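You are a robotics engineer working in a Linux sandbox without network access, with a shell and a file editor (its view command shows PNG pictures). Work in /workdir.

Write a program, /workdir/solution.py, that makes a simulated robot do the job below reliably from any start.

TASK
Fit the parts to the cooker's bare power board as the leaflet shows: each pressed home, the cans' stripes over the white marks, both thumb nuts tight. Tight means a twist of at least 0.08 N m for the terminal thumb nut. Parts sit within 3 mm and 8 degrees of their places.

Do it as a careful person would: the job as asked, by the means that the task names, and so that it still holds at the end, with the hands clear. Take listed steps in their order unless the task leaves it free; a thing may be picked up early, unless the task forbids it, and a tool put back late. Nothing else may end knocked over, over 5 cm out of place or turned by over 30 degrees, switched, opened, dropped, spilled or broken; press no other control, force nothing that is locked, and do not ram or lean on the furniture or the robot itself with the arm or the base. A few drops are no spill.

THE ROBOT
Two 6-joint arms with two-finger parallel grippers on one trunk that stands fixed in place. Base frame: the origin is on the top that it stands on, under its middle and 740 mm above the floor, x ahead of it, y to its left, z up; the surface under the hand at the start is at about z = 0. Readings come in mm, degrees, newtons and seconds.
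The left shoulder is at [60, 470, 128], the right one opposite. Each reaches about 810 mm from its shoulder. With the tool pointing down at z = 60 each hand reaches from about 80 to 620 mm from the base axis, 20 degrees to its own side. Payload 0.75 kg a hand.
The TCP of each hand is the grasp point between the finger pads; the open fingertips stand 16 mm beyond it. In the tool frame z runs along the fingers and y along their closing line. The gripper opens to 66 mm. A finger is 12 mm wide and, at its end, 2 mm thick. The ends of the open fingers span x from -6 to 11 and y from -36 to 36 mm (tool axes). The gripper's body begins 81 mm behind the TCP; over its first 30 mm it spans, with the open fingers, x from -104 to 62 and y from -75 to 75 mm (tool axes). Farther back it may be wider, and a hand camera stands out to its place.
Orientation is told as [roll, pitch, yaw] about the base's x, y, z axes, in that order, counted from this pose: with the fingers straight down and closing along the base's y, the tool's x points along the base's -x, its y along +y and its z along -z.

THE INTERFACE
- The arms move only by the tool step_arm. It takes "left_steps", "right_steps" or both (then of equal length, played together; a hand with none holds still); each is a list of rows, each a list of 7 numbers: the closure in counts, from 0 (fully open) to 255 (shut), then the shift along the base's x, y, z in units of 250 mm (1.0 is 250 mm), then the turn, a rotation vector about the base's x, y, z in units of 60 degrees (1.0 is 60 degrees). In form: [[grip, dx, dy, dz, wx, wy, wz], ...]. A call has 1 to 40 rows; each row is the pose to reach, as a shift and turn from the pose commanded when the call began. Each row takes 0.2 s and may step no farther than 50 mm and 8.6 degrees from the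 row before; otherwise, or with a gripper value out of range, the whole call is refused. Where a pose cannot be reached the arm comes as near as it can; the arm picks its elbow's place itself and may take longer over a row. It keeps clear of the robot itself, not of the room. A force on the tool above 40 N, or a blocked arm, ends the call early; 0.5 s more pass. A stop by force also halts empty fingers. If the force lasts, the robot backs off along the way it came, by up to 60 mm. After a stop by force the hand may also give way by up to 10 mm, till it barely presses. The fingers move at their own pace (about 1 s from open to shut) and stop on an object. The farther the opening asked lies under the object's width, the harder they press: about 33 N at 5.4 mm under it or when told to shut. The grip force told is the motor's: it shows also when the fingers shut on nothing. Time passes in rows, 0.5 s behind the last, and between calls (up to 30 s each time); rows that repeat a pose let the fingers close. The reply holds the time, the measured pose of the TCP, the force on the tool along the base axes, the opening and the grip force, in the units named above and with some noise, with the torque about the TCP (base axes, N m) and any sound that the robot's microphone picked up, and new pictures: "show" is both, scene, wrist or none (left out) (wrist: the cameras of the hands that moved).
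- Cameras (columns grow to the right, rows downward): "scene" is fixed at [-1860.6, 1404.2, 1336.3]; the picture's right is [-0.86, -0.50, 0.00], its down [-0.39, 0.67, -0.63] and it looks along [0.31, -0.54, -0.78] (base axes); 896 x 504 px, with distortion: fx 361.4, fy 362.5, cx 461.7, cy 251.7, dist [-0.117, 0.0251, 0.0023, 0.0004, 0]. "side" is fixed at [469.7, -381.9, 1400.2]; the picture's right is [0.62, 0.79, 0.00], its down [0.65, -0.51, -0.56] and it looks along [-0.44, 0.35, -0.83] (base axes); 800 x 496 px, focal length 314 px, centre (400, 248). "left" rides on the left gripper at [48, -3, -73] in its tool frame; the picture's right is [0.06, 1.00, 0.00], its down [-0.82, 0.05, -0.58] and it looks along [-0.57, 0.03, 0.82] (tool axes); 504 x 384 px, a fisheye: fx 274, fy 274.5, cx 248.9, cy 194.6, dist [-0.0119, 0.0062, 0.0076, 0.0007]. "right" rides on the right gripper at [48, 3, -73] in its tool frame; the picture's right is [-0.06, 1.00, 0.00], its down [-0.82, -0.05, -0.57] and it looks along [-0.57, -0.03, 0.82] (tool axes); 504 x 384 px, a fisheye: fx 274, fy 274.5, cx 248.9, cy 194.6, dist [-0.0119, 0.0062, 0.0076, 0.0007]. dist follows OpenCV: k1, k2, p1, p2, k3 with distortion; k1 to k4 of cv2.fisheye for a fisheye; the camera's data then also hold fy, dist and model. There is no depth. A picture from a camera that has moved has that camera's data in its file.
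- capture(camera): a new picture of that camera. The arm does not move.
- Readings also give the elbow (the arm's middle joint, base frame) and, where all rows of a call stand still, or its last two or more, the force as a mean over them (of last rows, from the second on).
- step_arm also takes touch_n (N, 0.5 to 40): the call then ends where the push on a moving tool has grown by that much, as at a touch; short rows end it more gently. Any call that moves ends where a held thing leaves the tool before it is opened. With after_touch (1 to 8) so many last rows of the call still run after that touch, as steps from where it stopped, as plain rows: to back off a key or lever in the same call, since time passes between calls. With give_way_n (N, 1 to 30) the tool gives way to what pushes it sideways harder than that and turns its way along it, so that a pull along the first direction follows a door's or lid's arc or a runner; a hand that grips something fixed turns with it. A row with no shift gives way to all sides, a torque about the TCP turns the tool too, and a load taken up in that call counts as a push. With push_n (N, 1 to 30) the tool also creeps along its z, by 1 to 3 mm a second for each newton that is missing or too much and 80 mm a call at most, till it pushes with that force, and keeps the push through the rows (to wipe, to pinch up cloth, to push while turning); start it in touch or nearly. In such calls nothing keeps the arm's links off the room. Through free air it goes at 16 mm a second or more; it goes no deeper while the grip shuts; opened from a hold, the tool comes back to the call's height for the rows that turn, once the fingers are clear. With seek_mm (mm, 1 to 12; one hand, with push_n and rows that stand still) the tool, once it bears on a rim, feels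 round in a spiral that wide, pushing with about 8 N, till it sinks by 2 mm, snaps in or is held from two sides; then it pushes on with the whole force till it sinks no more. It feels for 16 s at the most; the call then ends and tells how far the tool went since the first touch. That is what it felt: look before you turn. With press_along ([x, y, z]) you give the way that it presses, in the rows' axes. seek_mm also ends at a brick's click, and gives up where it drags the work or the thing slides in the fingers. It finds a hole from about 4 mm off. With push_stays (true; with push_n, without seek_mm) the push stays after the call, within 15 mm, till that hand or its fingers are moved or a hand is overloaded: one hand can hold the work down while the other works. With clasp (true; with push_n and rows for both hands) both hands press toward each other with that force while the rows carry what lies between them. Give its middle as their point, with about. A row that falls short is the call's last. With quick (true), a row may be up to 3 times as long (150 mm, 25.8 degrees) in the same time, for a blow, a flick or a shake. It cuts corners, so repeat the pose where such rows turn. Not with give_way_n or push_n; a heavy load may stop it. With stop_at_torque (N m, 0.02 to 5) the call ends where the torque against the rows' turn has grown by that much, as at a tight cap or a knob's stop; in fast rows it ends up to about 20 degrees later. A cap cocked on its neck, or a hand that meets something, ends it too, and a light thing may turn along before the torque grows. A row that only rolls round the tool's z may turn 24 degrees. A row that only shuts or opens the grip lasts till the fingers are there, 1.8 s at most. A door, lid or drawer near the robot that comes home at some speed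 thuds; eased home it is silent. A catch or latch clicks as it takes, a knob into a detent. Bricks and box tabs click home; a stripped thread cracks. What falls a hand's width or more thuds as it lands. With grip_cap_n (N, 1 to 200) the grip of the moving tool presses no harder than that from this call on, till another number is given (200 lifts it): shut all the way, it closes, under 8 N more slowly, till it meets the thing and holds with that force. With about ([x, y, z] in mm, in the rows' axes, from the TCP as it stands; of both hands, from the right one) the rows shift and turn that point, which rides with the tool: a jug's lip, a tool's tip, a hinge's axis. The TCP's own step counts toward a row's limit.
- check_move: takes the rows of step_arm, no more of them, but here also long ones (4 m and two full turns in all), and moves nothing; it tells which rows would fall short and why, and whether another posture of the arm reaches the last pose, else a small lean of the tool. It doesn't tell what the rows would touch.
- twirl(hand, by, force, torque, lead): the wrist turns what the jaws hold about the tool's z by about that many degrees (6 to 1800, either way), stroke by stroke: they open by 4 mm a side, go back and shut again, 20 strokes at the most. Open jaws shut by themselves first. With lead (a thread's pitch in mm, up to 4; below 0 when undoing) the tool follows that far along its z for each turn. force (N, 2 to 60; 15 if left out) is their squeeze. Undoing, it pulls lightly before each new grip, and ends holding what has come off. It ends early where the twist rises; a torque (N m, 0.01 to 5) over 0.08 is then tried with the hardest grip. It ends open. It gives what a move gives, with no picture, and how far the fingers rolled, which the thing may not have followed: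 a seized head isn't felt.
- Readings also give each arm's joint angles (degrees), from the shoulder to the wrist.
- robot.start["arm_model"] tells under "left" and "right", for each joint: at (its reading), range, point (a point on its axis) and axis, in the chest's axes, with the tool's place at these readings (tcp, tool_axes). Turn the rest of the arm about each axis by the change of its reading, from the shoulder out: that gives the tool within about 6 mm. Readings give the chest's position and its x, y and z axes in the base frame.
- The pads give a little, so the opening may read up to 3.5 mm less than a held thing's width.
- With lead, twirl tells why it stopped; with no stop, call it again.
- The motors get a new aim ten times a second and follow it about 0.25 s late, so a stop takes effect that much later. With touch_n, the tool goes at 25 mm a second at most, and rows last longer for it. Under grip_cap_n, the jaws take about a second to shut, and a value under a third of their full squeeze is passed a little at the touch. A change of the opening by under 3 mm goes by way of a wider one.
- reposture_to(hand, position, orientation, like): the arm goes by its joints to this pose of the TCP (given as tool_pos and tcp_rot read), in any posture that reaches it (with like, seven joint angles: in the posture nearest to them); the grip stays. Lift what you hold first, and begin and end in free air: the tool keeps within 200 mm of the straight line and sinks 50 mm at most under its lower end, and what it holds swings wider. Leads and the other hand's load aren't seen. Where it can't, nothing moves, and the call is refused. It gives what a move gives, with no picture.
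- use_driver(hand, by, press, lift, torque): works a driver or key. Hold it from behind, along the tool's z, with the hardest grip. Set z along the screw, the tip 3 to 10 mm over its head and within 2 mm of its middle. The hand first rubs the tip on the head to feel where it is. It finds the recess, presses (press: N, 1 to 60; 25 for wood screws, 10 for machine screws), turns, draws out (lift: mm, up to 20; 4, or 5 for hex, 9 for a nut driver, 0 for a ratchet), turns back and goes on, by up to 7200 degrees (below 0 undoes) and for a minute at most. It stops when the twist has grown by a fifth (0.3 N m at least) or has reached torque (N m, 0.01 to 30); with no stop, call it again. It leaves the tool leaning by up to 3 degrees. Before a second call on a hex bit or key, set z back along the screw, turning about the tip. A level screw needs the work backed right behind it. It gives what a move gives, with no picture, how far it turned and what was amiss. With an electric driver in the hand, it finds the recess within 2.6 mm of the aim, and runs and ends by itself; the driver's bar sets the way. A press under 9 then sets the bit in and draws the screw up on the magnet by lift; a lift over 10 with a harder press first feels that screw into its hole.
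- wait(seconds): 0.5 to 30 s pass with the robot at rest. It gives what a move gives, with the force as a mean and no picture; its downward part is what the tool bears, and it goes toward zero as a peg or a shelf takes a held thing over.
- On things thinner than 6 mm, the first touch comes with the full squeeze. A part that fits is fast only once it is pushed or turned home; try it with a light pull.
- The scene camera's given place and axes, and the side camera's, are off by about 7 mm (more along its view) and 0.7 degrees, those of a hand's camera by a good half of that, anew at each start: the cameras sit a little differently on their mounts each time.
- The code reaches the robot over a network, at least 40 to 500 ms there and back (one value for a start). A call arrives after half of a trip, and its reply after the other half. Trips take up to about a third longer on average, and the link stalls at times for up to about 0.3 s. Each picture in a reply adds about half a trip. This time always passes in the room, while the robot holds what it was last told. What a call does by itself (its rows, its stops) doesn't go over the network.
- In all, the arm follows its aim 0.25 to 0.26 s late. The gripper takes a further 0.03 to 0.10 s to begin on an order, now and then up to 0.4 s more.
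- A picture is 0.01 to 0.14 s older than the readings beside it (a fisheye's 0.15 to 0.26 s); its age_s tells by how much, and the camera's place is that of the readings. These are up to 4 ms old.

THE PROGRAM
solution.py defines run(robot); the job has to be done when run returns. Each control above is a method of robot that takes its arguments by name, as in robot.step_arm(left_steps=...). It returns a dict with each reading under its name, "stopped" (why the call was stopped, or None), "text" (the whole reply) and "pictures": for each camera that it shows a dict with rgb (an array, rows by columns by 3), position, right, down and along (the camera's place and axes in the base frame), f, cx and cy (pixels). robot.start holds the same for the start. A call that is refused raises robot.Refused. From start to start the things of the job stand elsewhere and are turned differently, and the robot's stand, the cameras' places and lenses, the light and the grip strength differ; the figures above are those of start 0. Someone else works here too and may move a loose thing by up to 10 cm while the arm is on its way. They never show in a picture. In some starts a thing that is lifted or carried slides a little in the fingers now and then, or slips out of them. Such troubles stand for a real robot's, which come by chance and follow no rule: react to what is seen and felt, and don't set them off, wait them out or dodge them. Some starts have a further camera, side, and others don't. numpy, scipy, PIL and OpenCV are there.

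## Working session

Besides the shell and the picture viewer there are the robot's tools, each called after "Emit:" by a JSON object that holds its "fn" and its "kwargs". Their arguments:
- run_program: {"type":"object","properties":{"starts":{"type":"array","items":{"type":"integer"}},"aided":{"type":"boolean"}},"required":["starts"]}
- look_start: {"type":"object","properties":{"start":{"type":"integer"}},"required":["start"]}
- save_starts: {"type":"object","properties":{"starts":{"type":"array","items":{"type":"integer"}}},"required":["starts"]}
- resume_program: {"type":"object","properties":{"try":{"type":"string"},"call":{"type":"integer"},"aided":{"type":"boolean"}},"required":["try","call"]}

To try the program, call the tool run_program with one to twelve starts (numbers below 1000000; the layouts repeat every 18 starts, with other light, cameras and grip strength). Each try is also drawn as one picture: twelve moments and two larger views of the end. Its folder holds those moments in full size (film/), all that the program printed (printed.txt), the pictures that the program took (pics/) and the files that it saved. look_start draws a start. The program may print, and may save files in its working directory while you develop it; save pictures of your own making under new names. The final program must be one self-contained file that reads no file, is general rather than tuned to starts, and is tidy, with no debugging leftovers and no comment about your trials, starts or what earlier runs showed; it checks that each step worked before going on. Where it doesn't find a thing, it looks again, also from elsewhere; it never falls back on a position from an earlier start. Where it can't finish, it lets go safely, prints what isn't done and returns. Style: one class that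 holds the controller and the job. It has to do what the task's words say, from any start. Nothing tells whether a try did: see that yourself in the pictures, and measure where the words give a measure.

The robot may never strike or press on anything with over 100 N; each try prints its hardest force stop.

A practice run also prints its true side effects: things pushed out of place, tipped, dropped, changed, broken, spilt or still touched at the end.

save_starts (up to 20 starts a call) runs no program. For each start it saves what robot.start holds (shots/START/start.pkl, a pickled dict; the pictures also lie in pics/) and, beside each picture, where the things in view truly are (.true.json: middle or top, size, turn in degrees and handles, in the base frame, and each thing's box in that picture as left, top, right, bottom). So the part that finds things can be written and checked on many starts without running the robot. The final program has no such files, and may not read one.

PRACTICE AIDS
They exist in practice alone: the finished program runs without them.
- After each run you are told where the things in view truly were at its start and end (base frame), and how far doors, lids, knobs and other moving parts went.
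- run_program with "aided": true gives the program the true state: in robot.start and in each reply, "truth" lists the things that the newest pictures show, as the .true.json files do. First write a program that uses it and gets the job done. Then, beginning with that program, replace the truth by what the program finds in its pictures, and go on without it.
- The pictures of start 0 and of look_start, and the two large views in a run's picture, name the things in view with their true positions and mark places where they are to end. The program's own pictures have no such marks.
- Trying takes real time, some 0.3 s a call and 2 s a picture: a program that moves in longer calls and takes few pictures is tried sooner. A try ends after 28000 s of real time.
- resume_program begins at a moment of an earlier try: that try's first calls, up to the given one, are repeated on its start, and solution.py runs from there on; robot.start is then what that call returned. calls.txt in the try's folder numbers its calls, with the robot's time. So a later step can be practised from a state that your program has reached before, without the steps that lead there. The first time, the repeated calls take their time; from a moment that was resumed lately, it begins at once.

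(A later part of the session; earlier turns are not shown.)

```bash
cd /workdir; wc -l src/*.py; cat src/00*.py src/10_geometry.py src/20_kit.py 2>/dev/null
```

```text
   16 src/00_head.py
  177 src/10_geometry.py
  154 src/20_kit.py
  109 src/25_hand.py
  109 src/30_board.py
  279 src/35_parts.py
   87 src/40_grasps.py
  336 src/50_control.py
   56 src/55_search.py
   69 src/58_plan.py
 1392 total
"""Fits the parts to the cooker's power board, in the order of the leaflet.

Lengths are in mm and angles in degrees; a pose is a 4 x 4 matrix.  The board's
frame has x along the board's long side, y towards the heat sink and z = 0 on
the bench.  A part's frame has its origin under the middle of its body and is
parallel to the board's frame once the part is fitted.
"""
from itertools import compress, product
from types import SimpleNamespace as Record

import cv2
import numpy as np
from scipy import ndimage
from scipy.spatial import ConvexHull
from scipy.spatial.transform import Rotation

# ------------------------------------------------------------------ geometry

X, Y, Z = range(3)
EYE = np.eye(3)
DOWN = np.diag([-1.0, 1.0, -1.0])


def turn(axis, degrees):
    """Rotation matrices about a coordinate axis."""
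    angle = np.radians(degrees)
    i, j = (axis + 1) % 3, (axis + 2) % 3
    R = np.zeros(np.shape(angle) + (3, 3))
    R[..., axis, axis] = 1
    R[..., i, i] = R[..., j, j] = np.cos(angle)
    R[..., j, i] = np.sin(angle)
    R[..., i, j] = -R[..., j, i]
    return R


def spin(vector):
    """Rotation matrices of rotation vectors."""
    return Rotation.from_rotvec(vector, degrees=True).as_matrix()


def spin_vector(R):
    return Rotation.from_matrix(R).as_rotvec(degrees=True)


def pose(R=EYE, p=(0, 0, 0)):
    T = np.zeros(np.broadcast_shapes(np.shape(R)[:-2], np.shape(p)[:-1]) + (4, 4))
    T[..., :3, :3], T[..., :3, 3], T[..., 3, 3] = R, p, 1
    return T


def shift(x=0.0, y=0.0, z=0.0):
    return pose(EYE, np.stack(np.broadcast_arrays(x, y, z), -1))


def inverse(T):
    R = T[..., :3, :3].swapaxes(-1, -2)
    return pose(R, -(R @ T[..., :3, 3:])[..., 0])


def apply(T, points):
    """Points (n x 3) as seen from the frame that the poses T are given in."""
    return np.asarray(points) @ T[..., :3, :3].swapaxes(-1, -2) + T[..., None, :3, 3]


def norm(vectors):
    return np.sqrt(np.einsum('...i,...i', vectors, vectors))


def unit(vectors):
    return vectors / (norm(vectors)[..., None] + 1e-12)


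def bearing(vectors):
    return np.degrees(np.arctan2(vectors[..., Y], vectors[..., X]))


def wrap(degrees):
    return (degrees + 180) % 360 - 180


# ---------------------------------------------------------------- kinematics

UPPER_ARM, FOREARM, HAND = np.array([59.55, 0, 300]), 300.0, 199.7
WRIST_TO_TOOL = turn(Y, 90)
JOINT_MIN = np.array([-170, -99, 7, -170, 14, -169])
JOINT_MAX = np.array([170, 65, 172, 170, 121, 169])


def links(arm, q):
    """Poses of the six links, each at its joint, and of the tool."""
    q = np.moveaxis(q * arm.sense, -1, 0)
    waist = turn(Z, q[0])
    upper = waist @ turn(Y, q[1])
    fore = upper @ turn(Y, q[2] - 90)
    rolled = fore @ turn(X, q[3])
    bent = rolled @ turn(Y, q[4])
    hand = bent @ turn(X, q[5])
    elbow = arm.shoulder + upper @ UPPER_ARM
    wrist = elbow + fore[..., X] * FOREARM
    return [pose(waist, arm.shoulder), pose(upper, arm.shoulder), pose(fore, elbow),
            pose(rolled, wrist), pose(bent, wrist), pose(hand, wrist),
            pose(hand @ WRIST_TO_TOOL, wrist + hand[..., X] * HAND)]


def forward(arm, q):
    return links(arm, q)[-1]


def backward(arm, T):
    """Joint angles for tool poses, the elbow up and the wrist not flipped; NaN where the arm is too short."""
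    wrist = T[..., :3, 3] - T[..., :3, Z] * HAND - arm.shoulder
    upper, span = norm(UPPER_ARM), norm(wrist)
    span = np.where((span > 100) & (span < upper + FOREARM - 12), span, np.nan)
    rise = np.degrees(np.arcsin(wrist[..., Z] / span))
    lift = np.degrees(np.arccos((upper ** 2 + span ** 2 - FOREARM ** 2) / (2 * upper * span)))
    dip = np.degrees(np.arccos((FOREARM ** 2 + span ** 2 - upper ** 2) / (2 * FOREARM * span))) - rise
    q0 = bearing(wrist)
    q1 = 90 - rise - lift - np.degrees(np.arctan2(UPPER_ARM[X], UPPER_ARM[Z]))
    M = (turn(Z, q0) @ turn(Y, dip)).swapaxes(-1, -2) @ T[..., :3, :3] @ WRIST_TO_TOOL.T
    q3 = np.degrees(np.arctan2(M[..., 1, 0], -M[..., 2, 0]))
    q4 = np.degrees(np.arccos(np.clip(M[..., 0, 0], -1, 1)))
    q5 = np.degrees(np.arctan2(M[..., 0, 1], M[..., 0, 2]))
    return np.stack([q0, q1, dip + 90 - q1, q3, q4, q5], -1) * arm.sense


def within_limits(q, margin=0):
    """Whether the joints are in their ranges, and the elbow does not stick out over the bench's end."""
    overhang = -np.sin(np.radians(q[..., 0])) * np.sin(np.radians(q[..., 1])) * UPPER_ARM[Z]
    return ((q > JOINT_MIN + margin) & (q < JOINT_MAX - margin)).all(-1) & (overhang < 115 - margin)


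def jacobian(arm, q, point):
    """Motion of a point of the hand (mm; rows 0 to 2) and its turn for a degree of each joint."""
    frames = links(arm, q)[:6]
    axes = np.array([T[:3, axis] for T, axis in zip(frames, (Z, Y, Y, X, Y, X))]) * arm.sense[:, None]
    levers = point - np.array([T[:3, 3] for T in frames])
    return np.vstack([np.radians(np.cross(axes, levers)).T, axes.T])


def weight_torques(arm, q):
    """Rough torques (N m) of the arm's own weight about its joints."""
    frames = links(arm, q)
    masses = ((1, 0.79, UPPER_ARM * 0.7), (2, 0.74, (186, 0, 0)), (4, 0.12, (47, 0, 0)), (5, 0.85, (105, 0, 18)))
    torques = np.zeros(np.shape(q))
    for link, mass, centre in masses:
        centre = apply(frames[link], [centre])[..., 0, :]
        for joint, axis in enumerate((Z, Y, Y, X, Y, X)[:link + 1]):
            a, lever = frames[joint][..., :3, axis], centre - frames[joint][..., :3, 3]
            torques[..., joint] += 0.00981 * mass * (a[..., Y] * lever[..., X] - a[..., X] * lever[..., Y])
    return torques * arm.sense


# -------------------------------------------------------------------- lenses

def distortion(lens, angle):
    k, a = lens.dist, angle * angle
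    return 1 + a * (k[0] + a * (k[1] + a * (k[2] + a * k[3])))


def to_pixels(lens, points):
    """Pixels of points that are given in a fisheye camera's frame."""
    radius = np.hypot(points[..., X], points[..., Y]) + 1e-9
    angle = np.arctan2(radius, points[..., Z])
    return points[..., :2] * (angle * distortion(lens, angle) / radius)[..., None] * lens.focal + lens.centre


def to_rays(lens, pixels):
    plane = (np.asarray(pixels) - lens.centre) / lens.focal
    angle = radius = norm(plane) + 1e-9
    for _ in range(5):
        angle = radius / distortion(lens, angle)
    return np.concatenate([plane * (np.sin(angle) / radius)[..., None], np.cos(angle)[..., None]], -1)


def project(view, points):
    return to_pixels(view.lens, (points - view.pose[:3, 3]) @ view.pose[:3, :3])


def on_level(view, pixels, z):
    """Where the rays of pixels meet the level z."""
    rays = to_rays(view.lens, pixels) @ view.pose[:3, :3].T
    return view.pose[:3, 3] + rays * (z - view.pose[Z, 3]) / np.minimum(rays[..., Z:], -0.05)


def sample(image, pixels):
    """An image's values at pixels of any shape, interpolated; zero outside."""
    flat = pixels.reshape(-1, 2).astype(np.float32)
    count = len(flat)
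    flat = np.concatenate([flat, np.zeros((512 - count % 512, 2), np.float32)]).reshape(-1, 512, 2)
    values = cv2.remap(image, flat, None, cv2.INTER_LINEAR)
    return values.reshape((-1,) + image.shape[2:])[:count].reshape(pixels.shape[:-1] + image.shape[2:])


# ------------------------------------------------------------------- the kit

PLANK_Z, FOAM_Z, BOARD_Z = 12.0, 21.0, 42.0
PIN = 7.0
POSTS, POST_Z, STUD_Z = [(87, 8), (87, -44)], 56.0, 64.0
FUSE_CLIPS = [(-84.5, -52), (-59.5, -52)]
STANDS, FUSE_RESTS = [(20, -119), (70, -119)], [(-62.5, -120), (-37.5, -120)]

# Each paint's colour in full light, its darkest and brightest shade, and the most white that it mirrors.
PAINTS = {
    'black': ((60, 56, 51), 0.2, 1.4, 170), 'navy': ((58, 62, 118), 0.25, 1.2, 130),
    'blue': ((85, 145, 230), 0.2, 1.1, 170), 'brown': ((125, 72, 48), 0.3, 1.1, 130),
    'yellow': ((232, 190, 36), 0.3, 1.15, 130), 'brass': ((225, 165, 45), 0.2, 1.2, 110),
    'copper': ((150, 70, 28), 0.1, 1.2, 60), 'green': ((85, 170, 88), 0.25, 1.1, 70),
    'white': ((230, 222, 212), 0.35, 1.2, 0), 'metal': ((215, 203, 186), 0.12, 1.5, 60),
    'mat': ((102, 140, 112), 0.2, 1.35, 130), 'wood': ((220, 176, 124), 0.2, 1.25, 110),
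    'foam': ((225, 170, 166), 0.25, 1.2, 90), 'board': ((224, 186, 100), 0.3, 1.2, 220),
    'slate': ((78, 86, 94), 0.3, 1.3, 90), 'fins': ((215, 203, 186), 0.12, 1.5, 60)}
PAINT = {name: index for index, name in enumerate(PAINTS)}


def box(size, z=0.0, y=0.0):
    return np.array(list(product((-0.5, 0.5), (-0.5, 0.5), (0, 1)))) * size + (0, y, z)


def drum(profile, axis=Z, z=0.0, angles=np.arange(0, 360, 12)):
    """Corners of a turned shape; its profile lists diameters and their places along the axis."""
    rings = [(turn(Z, angles) @ (diameter / 2, 0, along)) for diameter, along in profile]
    return np.roll(np.vstack(rings), axis - Z, axis=1) + (0, 0, z)


def solid(paint, corners):
    hull = ConvexHull(corners)
    return Record(paint=PAINT[paint], hull=hull, planes=np.unique(hull.equations.round(5), axis=0))


def cast(solids, origins, ways):
    """For each ray: how far it goes to the first solid, and that solid's normal and paint there."""
    reach, normals, paints = np.full(len(origins), np.inf), np.zeros(origins.shape), np.zeros(len(origins), int)
    for s in solids:
        slope = ways @ s.planes[:, :3].T + 1e-9
        t = -(origins @ s.planes[:, :3].T + s.planes[:, 3]) / slope
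        entering, leaving = np.where(slope < 0, t, -np.inf), np.where(slope > 0, t, np.inf).min(1)
        hit = (np.maximum(entering.max(1), 0) < leaving) & (entering.max(1) < reach)
        reach[hit], normals[hit], paints[hit] = entering[hit].max(1), s.planes[entering[hit].argmax(1), :3], s.paint
    return reach, normals, paints


def skin_of(solids, low, high, count):
    """Points all over some solids, with paints and with normals as long as the areas they stand for."""
    cells = np.maximum(np.round((high - low) * count / np.cbrt(np.prod(high - low))), 3).astype(int)
    step, pieces = (high - low) / cells, []
    for axis, sign in product((X, Y, Z), (-1, 1)):
        lines = [low[i] + step[i] * (np.arange(cells[i]) + 0.5) if i != axis else [-99.0 * sign] for i in range(3)]
        origins, way = np.array(list(product(*lines))), EYE[axis] * sign
        reach, normals, paints = cast(solids, origins, way[None])
        hit = np.isfinite(reach)
        areas = abs(normals[hit, axis:axis + 1]) * np.prod(step) / step[axis]
        pieces.append((origins[hit] + reach[hit, None] * way, normals[hit] * areas, paints[hit]))
    points, normals, paints = map(np.concatenate, zip(*pieces))
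    return Record(points=np.float32(points), normals=np.float32(normals), paints=paints)


def outline_of(solids, wires, spacing):
    """Short strokes along the edges of some solids and along thin wires."""
    edges = [(a, b, np.zeros((2, 3))) for a, b in np.reshape(wires, (-1, 2, 3))]
    for hull in (s.hull for s in solids if s.paint != PAINT['fins']):
        for face, corner in product(range(len(hull.simplices)), range(3)):
            normals = hull.equations[[face, hull.neighbors[face, corner]], :3]
            if face < hull.neighbors[face, corner] and normals[0] @ normals[1] < 0.999:
                edges.append((*hull.points[np.delete(hull.simplices[face], corner)], normals))
    strokes = []
    for a, b, normals in edges:
        count = int(np.ceil(norm(b - a) / (spacing if norm(b - a) > PIN else 1.5)))
        strokes += [(a + (b - a) * (i + 0.5) / count, (b - a) / count, normals) for i in range(count)]
    points, ways, normals = map(np.array, zip(*strokes))
    return Record(points=points, ways=ways, normals=normals, wire=~normals.any((1, 2)),
                  sharp=(normals[:, 0] * normals[:, 1]).sum(1) < 0.6)


def kind_of(name, places, solids, grips, pins=(), either_way=True, ribs=(), seat=BOARD_Z, rests=()):
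    """A kind of part.  Its first solid has its most telling paint; rests are where its holders on the plank keep it."""
    paints, solids = [paint for paint, _ in solids], [solid(*each) for each in solids]
    corners = np.vstack([s.hull.points for s in solids])
    low, high = corners.min(0), corners.max(0)
    wires = [((x, y, -0.8), (x, y, 0.8 - PIN)) for x, y in pins] + list(ribs)
    skins = [skin_of(solids, low, high, count) for count in (6, 16)]
    tips = [(x, y, z) for x, y in pins for z in (-PIN, -PIN / 2)]
    points = np.vstack([skins[0].points[::3], *tips, *(s.hull.points[::1 + len(s.hull.points) // 30] for s in solids)])
    return Record(name=name, places=places, seat=seat, rests=rests, solids=solids, paints=paints, pins=list(pins),
                  grips=grips, round=grips[0].axis is None, either_way=either_way, size=high - low,
                  middle=(low + high) / 2, radius=norm(high - low) / 2, low=low - (0, 0, PIN * bool(pins)), high=high,
                  outline=outline_of(solids, wires, norm(high - low) / 16), skins=skins, points=points)


def grip(axis, width, x=(0,), y=(0,), z=(0,)):
    """Where the pads may meet on a part, closing along an axis of it or, with None, along any diameter."""
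    return Record(axis=axis, width=width, pads=np.array(list(product(x, y, z)), float))


def row(*xs, y=0.0):
    return [(x, y) for x in xs]


def brick(paint, length, width, height):
    x, z = (5 - length / 2, 0, length / 2 - 5), (4.5, height / 2, height - 4.5)
    y = (4 - width / 2, 0, width / 2 - 4) if width > 10 else (0,)
    return [(paint, box((length, width, height)))], [grip(X, length, y=y, z=z), grip(Y, width, x=x, z=z)]


def can(paint, diameter, height):
    stripe = drum([(diameter + 0.1, 0), (diameter + 0.1, height + 0.05)], angles=np.arange(144, 217, 12))
    return ([(paint, drum([(diameter, 0), (diameter, height)])), ('white', stripe),
             ('black', drum([(diameter - 1, -0.05), (diameter - 1, 2)])),
             ('metal', drum([(0.7 * diameter, height - 2), (0.7 * diameter, height + 0.05)]))],
            [grip(None, diameter, z=(3.5, height / 2, height - 3.5))])


RING = [(20 + 11 * np.cos(a), 5.6 * np.sin(a)) for a in np.linspace(-1.5, 1.5, 7)]
KINDS = {kind.name: kind for kind in (
    kind_of('rectifier', [(48, 29.2)], *brick('black', 30, 5, 22), row(-12, -4, 4, 12)),
    kind_of('transistor', [(8, 29.2)], *brick('black', 16, 5, 22), row(-5.4, 0, 5.4)),
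    kind_of('heat sink', [(30, 47)],
            [('fins', box((75.9, 27, 23.8), y=1)), ('metal', box((76, 30, 3))), ('metal', box((76, 3, 24), y=-13.5)),
             ('metal', box((76, 1.2, 24), y=14.4))],
            [grip(Y, 30, x=(-24, -5.5, 10, 24), z=(5, 12, 20.5)), grip(Z, 24, x=(-16, 8), y=(-9, 0, 9))],
            row(-30, 22, y=5), either_way=False, ribs=[((-37, y, 23.9), (37, y, 23.9)) for y in (-4, 0.6, 5.2, 9.8)]),
    kind_of('clip', [(48, 30.85), (8, 30.85)], [('metal', box((13, 12, 14.5)))], [grip(Y, 12, z=(13,))],
            seat=53, rests=[(x, y, 26.2) for x, y in STANDS]),
    kind_of('nut', POSTS, [('brass', drum([(16, 3), (16, 11)])), ('brass', drum([(10, 0), (10, 4)])),
                           ('copper', drum([(5.4, 4), (5.4, 11.05)]))], [grip(None, 16, z=(7,))], seat=POST_Z),
    kind_of('varistor', [(-28, -52)],
            [('blue', drum([(14.5, -2.6), (15.6, -1.5), (15.6, 1.5), (14.5, 2.6)], Y, 9.5)), ('blue', box((10, 4, 4)))],
            [grip(Y, 5, x=(-3.5, 0, 3.5), z=(6, 12)), grip(X, 16, z=(9.5,))], row(-3.75, 3.75)),
    kind_of('fuse', [(-72, -52)],
            [('white', drum([(6.2, -10), (6.2, 10)], X, 3.2))] + [('metal', drum([(6.4, x), (6.4, x + 6)], X, 3.2)) for x in (-16, 10)],
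            [grip(Y, 6.2, z=(3.2, 4.5))], seat=48.8, rests=[(*np.mean(FUSE_RESTS, 0), 24.8)]),
    kind_of('transformer', [(6, -14)],
            [('green', box((10, 14, 10.3), 4.2)), ('black', box((18.4, 16, 2.5))), ('black', box((19, 7, 15), 2))],
            [grip(X, 19, z=(4, 8.5, 13)), grip(Y, 14, z=(10.5,))], row(-6, 6, y=-5) + row(-6, 6, y=5)),
    kind_of('buzzer', [(43, -12)], [('black', drum([(14, 0), (14, 10)]))], [grip(None, 14, z=(2.5, 5, 7.5))], row(-3.8, 3.8)),
    kind_of('blue can', [(8, -50), (41, -50)], *can('navy', 12.5, 20), row(-2.5, 2.5), either_way=False),
    kind_of('brown can', [(-32, -20)], *can('brown', 16, 25), row(-3.75, 3.75), either_way=False),
    kind_of('yellow box', [(-78, -18)], *brick('yellow', 31, 13, 22), row(-13.5, 13.5)),
    kind_of('blue box', [(-45, 14)], *brick('blue', 36, 14, 25), row(-15, 15)),
    kind_of('black box', [(-45, 50)], *brick('black', 36, 17, 27), row(-15, 15)),
    kind_of('choke', [(-87, 32)], [('copper', drum(RING, X, 18.6, np.arange(0, 360, 15))), ('black', box((14, 26, 3)))],
            [grip(Y, 31, x=(-1.5, 1.5), z=(18.6,)), grip(X, 11.5, z=(28.5,)), grip(X, 11.5, y=(-10, 10), z=(18.6,))],
            [(0, -9), (0, 9)]),
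)}
SEARCH_ORDER = ['blue box', 'yellow box', 'choke', 'heat sink', 'brown can', 'black box', 'transformer', 'blue can',
                'nut', 'varistor', 'rectifier', 'buzzer', 'transistor', 'fuse', 'clip']
```

```bash
cd /workdir; cat src/25_hand.py src/30_board.py
```

```text
# ------------------------------------------------- the hand and its obstacles

# Cross-sections of a finger in the tool's frame: z, x from and to, and y from and to, counted from its pad.
FINGER = np.array([(16, -1.5, 8.5, 0, 1.5), (11, -4, 10, 0, 4), (5, -7, 11.5, 0.5, 7.5), (-2, -10.5, 13, 1, 11),
                   (-10, -14, 16, 2, 15), (-20, -18, 19, 3, 20), (-32, -22, 23, 4, 24), (-45, -27, 30, 5, 26),
                   (-58, -25, 25, 5, 26), (-75, -24, 24, 3, 28)])
PAD = np.array([3.5, 0, 12.5])
# The hand's body as boxes, each from its lowest to its highest corner.
HAND_BODY = [((-38, -75, -115), (35, 75, -78)), ((-104, -28, -160), (-38, 28, -90)),
             ((32, -18, -100), (62, 18, -66)), ((-35, -35, -230), (35, 35, -115))]
FAR = 30.0


def box_points(low, high, spacing):
    """Points all over the surface of a box."""
    axes = [np.linspace(a, b, int(np.ceil((b - a) / spacing)) + 1) for a, b in zip(low, high)]
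    points = np.stack(np.meshgrid(*axes), -1).reshape(-1, 3)
    return points[((points == low) | (points == high)).any(1)]


BODY_POINTS = np.vstack([box_points(low, high, 26) for low, high in HAND_BODY])


def finger_points(opening):
    """Points on the fingers, by finger and cross-section."""
    return np.array([[[(x, side * (opening / 2 + y), z) for x in np.linspace(x0, x1, 4) for y in ys]
                      for z, x0, x1, *ys in FINGER] for side in (-1, 1)])


def hand_shape(opening, load=()):
    """Points on the hand and on what it holds, with the room that each point needs."""
    points = np.vstack([BODY_POINTS, finger_points(opening).reshape(-1, 3), np.reshape(load, (-1, 3))])
    return Record(points=points, room=np.clip(-points[:, Z] / 20, 0, 4))


def free_pixels(view, opening):
    """Which pixels of a hand's picture are not hidden by its own fingers."""
    free = np.zeros(view.rgb.shape[:2], np.uint8)
    cv2.circle(free, view.lens.centre.astype(int).tolist(), 292, 1, -1)
    for finger in to_pixels(view.lens, apply(inverse(view.mount), finger_points(opening))):
        for pair in zip(finger, finger[1:]):
            cv2.fillConvexPoly(free, cv2.convexHull(np.vstack(pair).round().astype(np.int32)), 0)
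    return cv2.erode(free, np.ones((7, 7)), borderValue=0) > 0


def block(frame, low, high, *paints):
    """A box between two corners in a frame, and the paints that it may show; any, if none is named."""
    points = box_points(low, high, 150)
    corners = apply(frame, points)
    return Record(into=inverse(frame @ pose(EYE, np.add(low, high) / 2)), half=np.subtract(high, low) / 2,
                  low=corners.min(0), high=corners.max(0), corners=corners, top=corners[points[:, Z] == high[Z]],
                  paints=sum(1 << PAINT[name] for name in set(paints or PAINTS)))


def box_distance(offsets, half):
    outside = abs(offsets) - half
    return norm(np.maximum(outside, 0)) + np.minimum(outside.max(-1), 0)


def distances(points, blocks):
    """From each point to the nearest obstacle, up to FAR; negative inside one."""
    flat = points.reshape(-1, 3)
    order = np.argsort(flat[:, Z])
    x, y, z = flat[order].T.copy()
    nearest = np.full(len(flat), FAR)
    lows, highs = np.reshape([(b.low, b.high) for b in blocks], (-1, 2, 3)).swapaxes(0, 1)
    close = ((lows - FAR < flat.max(0, initial=-1e9)) & (highs + FAR > flat.min(0, initial=1e9))).all(1)
    for b in compress(blocks, close):
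        end = np.searchsorted(z, b.high[Z] + FAR)
        near = order[:end][(x[:end] > b.low[X] - FAR) & (x[:end] < b.high[X] + FAR)
                           & (y[:end] > b.low[Y] - FAR) & (y[:end] < b.high[Y] + FAR)]
        nearest[near] = np.minimum(nearest[near], box_distance(apply(b.into, flat[near]), b.half))
    return nearest.reshape(points.shape[:-1])


def clearance(tools, shape, blocks):
    """The room that the hand has at each of some tool poses."""
    return (distances(apply(tools, shape.points), blocks) - shape.room).min(-1)


def hand_blocks(tool, opening):
    fingers = finger_points(opening)
    pieces = np.concatenate([fingers[:, 1:], fingers[:, :-1]], 2).reshape(-1, 2 * fingers.shape[2], 3)
    return [block(tool, low, high) for low, high in HAND_BODY + list(zip(pieces.min(1), pieces.max(1)))]


def back_blocks(plank, leaflet, half_width):
    """The wall behind the bench and the leaflet that leans before it."""
    return [block(plank, (-750, 370, 0), (750, 520, 750)), block(leaflet, (-half_width, 60, 0), (half_width, 195, 60)),
            block(leaflet @ pose(turn(X, 54)), (-half_width, 0, -1), (half_width, 330, 0)),
            block(leaflet @ pose(turn(X, 54)), (-half_width, 60, -80), (half_width, 330, 0))]


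def plank_blocks(plank):
    blocks = [block(plank, (-300, -145, 0), (300, 135, PLANK_Z), 'wood')]
    blocks += [block(plank, (x - 61, -110, 10), (x + 61, 110, FOAM_Z), 'foam') for x in (-207.5, 207.5)]
    blocks += [block(plank, (x - 10, y - 4, 10), (x + 10, y + 4, 32), 'wood', 'white') for x, y in STANDS]
    return blocks + [block(plank, (x - 3, y - 6, 10), (x + 3, y + 6, 25), 'wood', 'metal') for x, y in FUSE_RESTS]


def board_blocks(board):
    blocks = [block(board, (-118, -83, 10), (118, 83, 18), 'slate', 'black')]
    blocks += [block(board, (-105, -70, 16), (105, 70, BOARD_Z), 'board', 'yellow', 'brass', 'white')]
    blocks += [block(board, (x - 6, y - 7, 16), (x + 6, y + 7, 45)) for x in (-106, 106) for y in (-63, 63)]
    blocks += [block(board, (x - 6.5, y - 6.5, 40), (x + 6.5, y + 6.5, POST_Z)) for x, y in POSTS]
    blocks += [block(board, (x - 2.5, y - 2.5, 50), (x + 2.5, y + 2.5, STUD_Z)) for x, y in POSTS]
    return blocks + [block(board, (x - 3, y - 5, 40), (x + 3, y + 5, 55)) for x, y in FUSE_CLIPS]


# --------------------------------------------------------- finding the board

PRINT_HALF, PRINT_GRID = np.array([110, 75]), 0.5
LANDMARKS = np.array([(x + dx, y + dy, BOARD_Z) for kind in KINDS.values() if kind.pins
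                      for x, y in kind.places for dx, dy in (kind.pins[0], kind.pins[-1])])


def blur(image, sigma):
    return cv2.GaussianBlur(np.float32(image), (0, 0), sigma)


def grid(half, step, z=0.0):
    """Points of a level rectangle around the origin; its rows run along x."""
    x, y = np.meshgrid(*(np.arange(-h, h + step / 2, step) for h in half))
    return np.stack([x, y, np.full(x.shape, z)], -1)


def board_print():
    """The dark outlines and holes that are printed on the bare board."""
    points = grid(PRINT_HALF, PRINT_GRID)[..., :2]
    ink = np.zeros(points.shape[:2])
    for kind in KINDS.values():
        for place in kind.places * bool(kind.pins):
            offset, half = points - place, np.minimum(kind.size[:2], (99, 30)) / 2 + 0.85
            line = norm(offset) - half[X] if kind.round else (abs(offset) - half).max(-1)
            ink += np.exp(-line ** 2 / 0.5) * ('can' not in kind.name or abs(bearing(offset)) < 130)
            ink += sum(2 * np.exp(-norm(offset - pin) ** 2 / 0.8) for pin in kind.pins)
    return blur(ink, 1)


PRINT = board_print()


def ink_seen(view, points):
    """How much darker than their surroundings points look, and whether they are in sight."""
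    green = view.rgb[..., 1]
    ink = np.clip(1 - green / (cv2.medianBlur(green, 11) + 1.0), 0, 0.3)
    seen = sample(np.float32(np.dstack([ink * view.free, view.free])), project(view, points))
    return seen[..., 0], seen[..., 1]


def board_guesses(view, board, reach, swing):
    """Poses within reach and swing of the given one at which the board's print may lie."""
    def strokes(image):
        image = blur(image, 1) - blur(image, 3)
        return image / np.sqrt(blur(image ** 2, 8) + 0.1 * np.mean(image ** 2) + 1e-9)

    plan, _ = ink_seen(view, apply(board, grid(PRINT_HALF + reach, 2 * PRINT_GRID, BOARD_Z)))
    plan, wanted = strokes(blur(plan, 1)), strokes(blur(PRINT, 2)[::2, ::2])
    middle, guesses = PRINT_HALF + reach, []
    for yaw, scale in product(np.arange(-swing, swing + 1, 2.0), (0.88, 0.92, 0.96, 1, 1.04, 1.08, 1.13)):
        warped = cv2.warpAffine(plan, cv2.getRotationMatrix2D(middle.tolist(), yaw, scale), plan.shape[::-1])
        _, score, _, corner = cv2.minMaxLoc(cv2.matchTemplate(warped, wanted, cv2.TM_CCORR))
        T = board @ pose(turn(Z, yaw)) @ shift(*(np.array(corner) - reach) / scale, BOARD_Z)
        T[:3, 3] += (T[:3, 3] - view.pose[:3, 3]) * (scale - 1)
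        guesses.append((score, T @ shift(z=-BOARD_Z)))
    return [T for _, T in sorted(guesses, key=lambda guess: -guess[0])[:3]]


def match_print(view, board, reach):
    """The landmarks whose surroundings are found within reach of their place, and their pixels."""
    plan, seen = ink_seen(view, apply(board, grid(PRINT_HALF + reach, PRINT_GRID, BOARD_Z)))
    plan, margin, size = blur(plan, 1), int(reach / PRINT_GRID), 45
    marks, spots = [], []
    for mark in LANDMARKS:
        col, line = np.round((mark[:2] + PRINT_HALF) / PRINT_GRID).astype(int) - size // 2
        window = np.s_[line:line + size + 2 * margin, col:col + size + 2 * margin]
        if seen[window][margin:-margin, margin:-margin].mean() < 0.9:
            continue
        fit = cv2.matchTemplate(plan[window], PRINT[line:line + size, col:col + size], cv2.TM_CCOEFF_NORMED)
        _, best, _, (c, r) = cv2.minMaxLoc(fit)
        if best > 0.35 and 0 < min(c, r) and max(c, r) < 2 * margin:
            peak = [c + summit(*fit[r, c - 1:c + 2]) - margin, r + summit(*fit[r - 1:r + 2, c]) - margin, 0]
            marks.append(mark)
            spots.append(mark + np.array(peak) * PRINT_GRID)
    return np.reshape(marks, (-1, 3)), project(view, apply(board, np.reshape(spots, (-1, 3))))


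def summit(before, at, after):
    """Offset of the top of a parabola through three values."""
    return (after - before) / (2 * np.maximum(2 * at - before - after, 1e-9))


def find_landmarks(view, board, reaches):
    """The landmarks in a picture that agree on one pose of the board, and their pixels."""
    for reach in reaches:
        marks, pixels = match_print(view, board, reach)
        if len(marks) < 6:
            break

        def misfit(x):
            return np.r_[(project(view, apply(board @ pose(spin(x[3:]), x[:3]), marks)) - pixels).ravel(), x / 30]
        x = least_squares(misfit, np.zeros(6), 8, 0.5)
        board = board @ pose(spin(x[3:]), x[:3])
        agree = norm(project(view, apply(board, marks)) - pixels) < 0.6
        marks, pixels = marks[agree], pixels[agree]
    return marks, pixels, board


def least_squares(misfit, x, rounds, soft=2.0):
    """Gauss-Newton steps, in which misfits beyond soft count for less."""
    for _ in range(rounds):
        r = misfit(x)
        J = np.array([misfit(x + step) - r for step in np.eye(len(x)) * 0.01]).T / 0.01
        weighted = J.T / np.sqrt(1 + (r / soft) ** 2)
        x = x - np.linalg.solve(weighted @ J, weighted @ r)
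    return x
```

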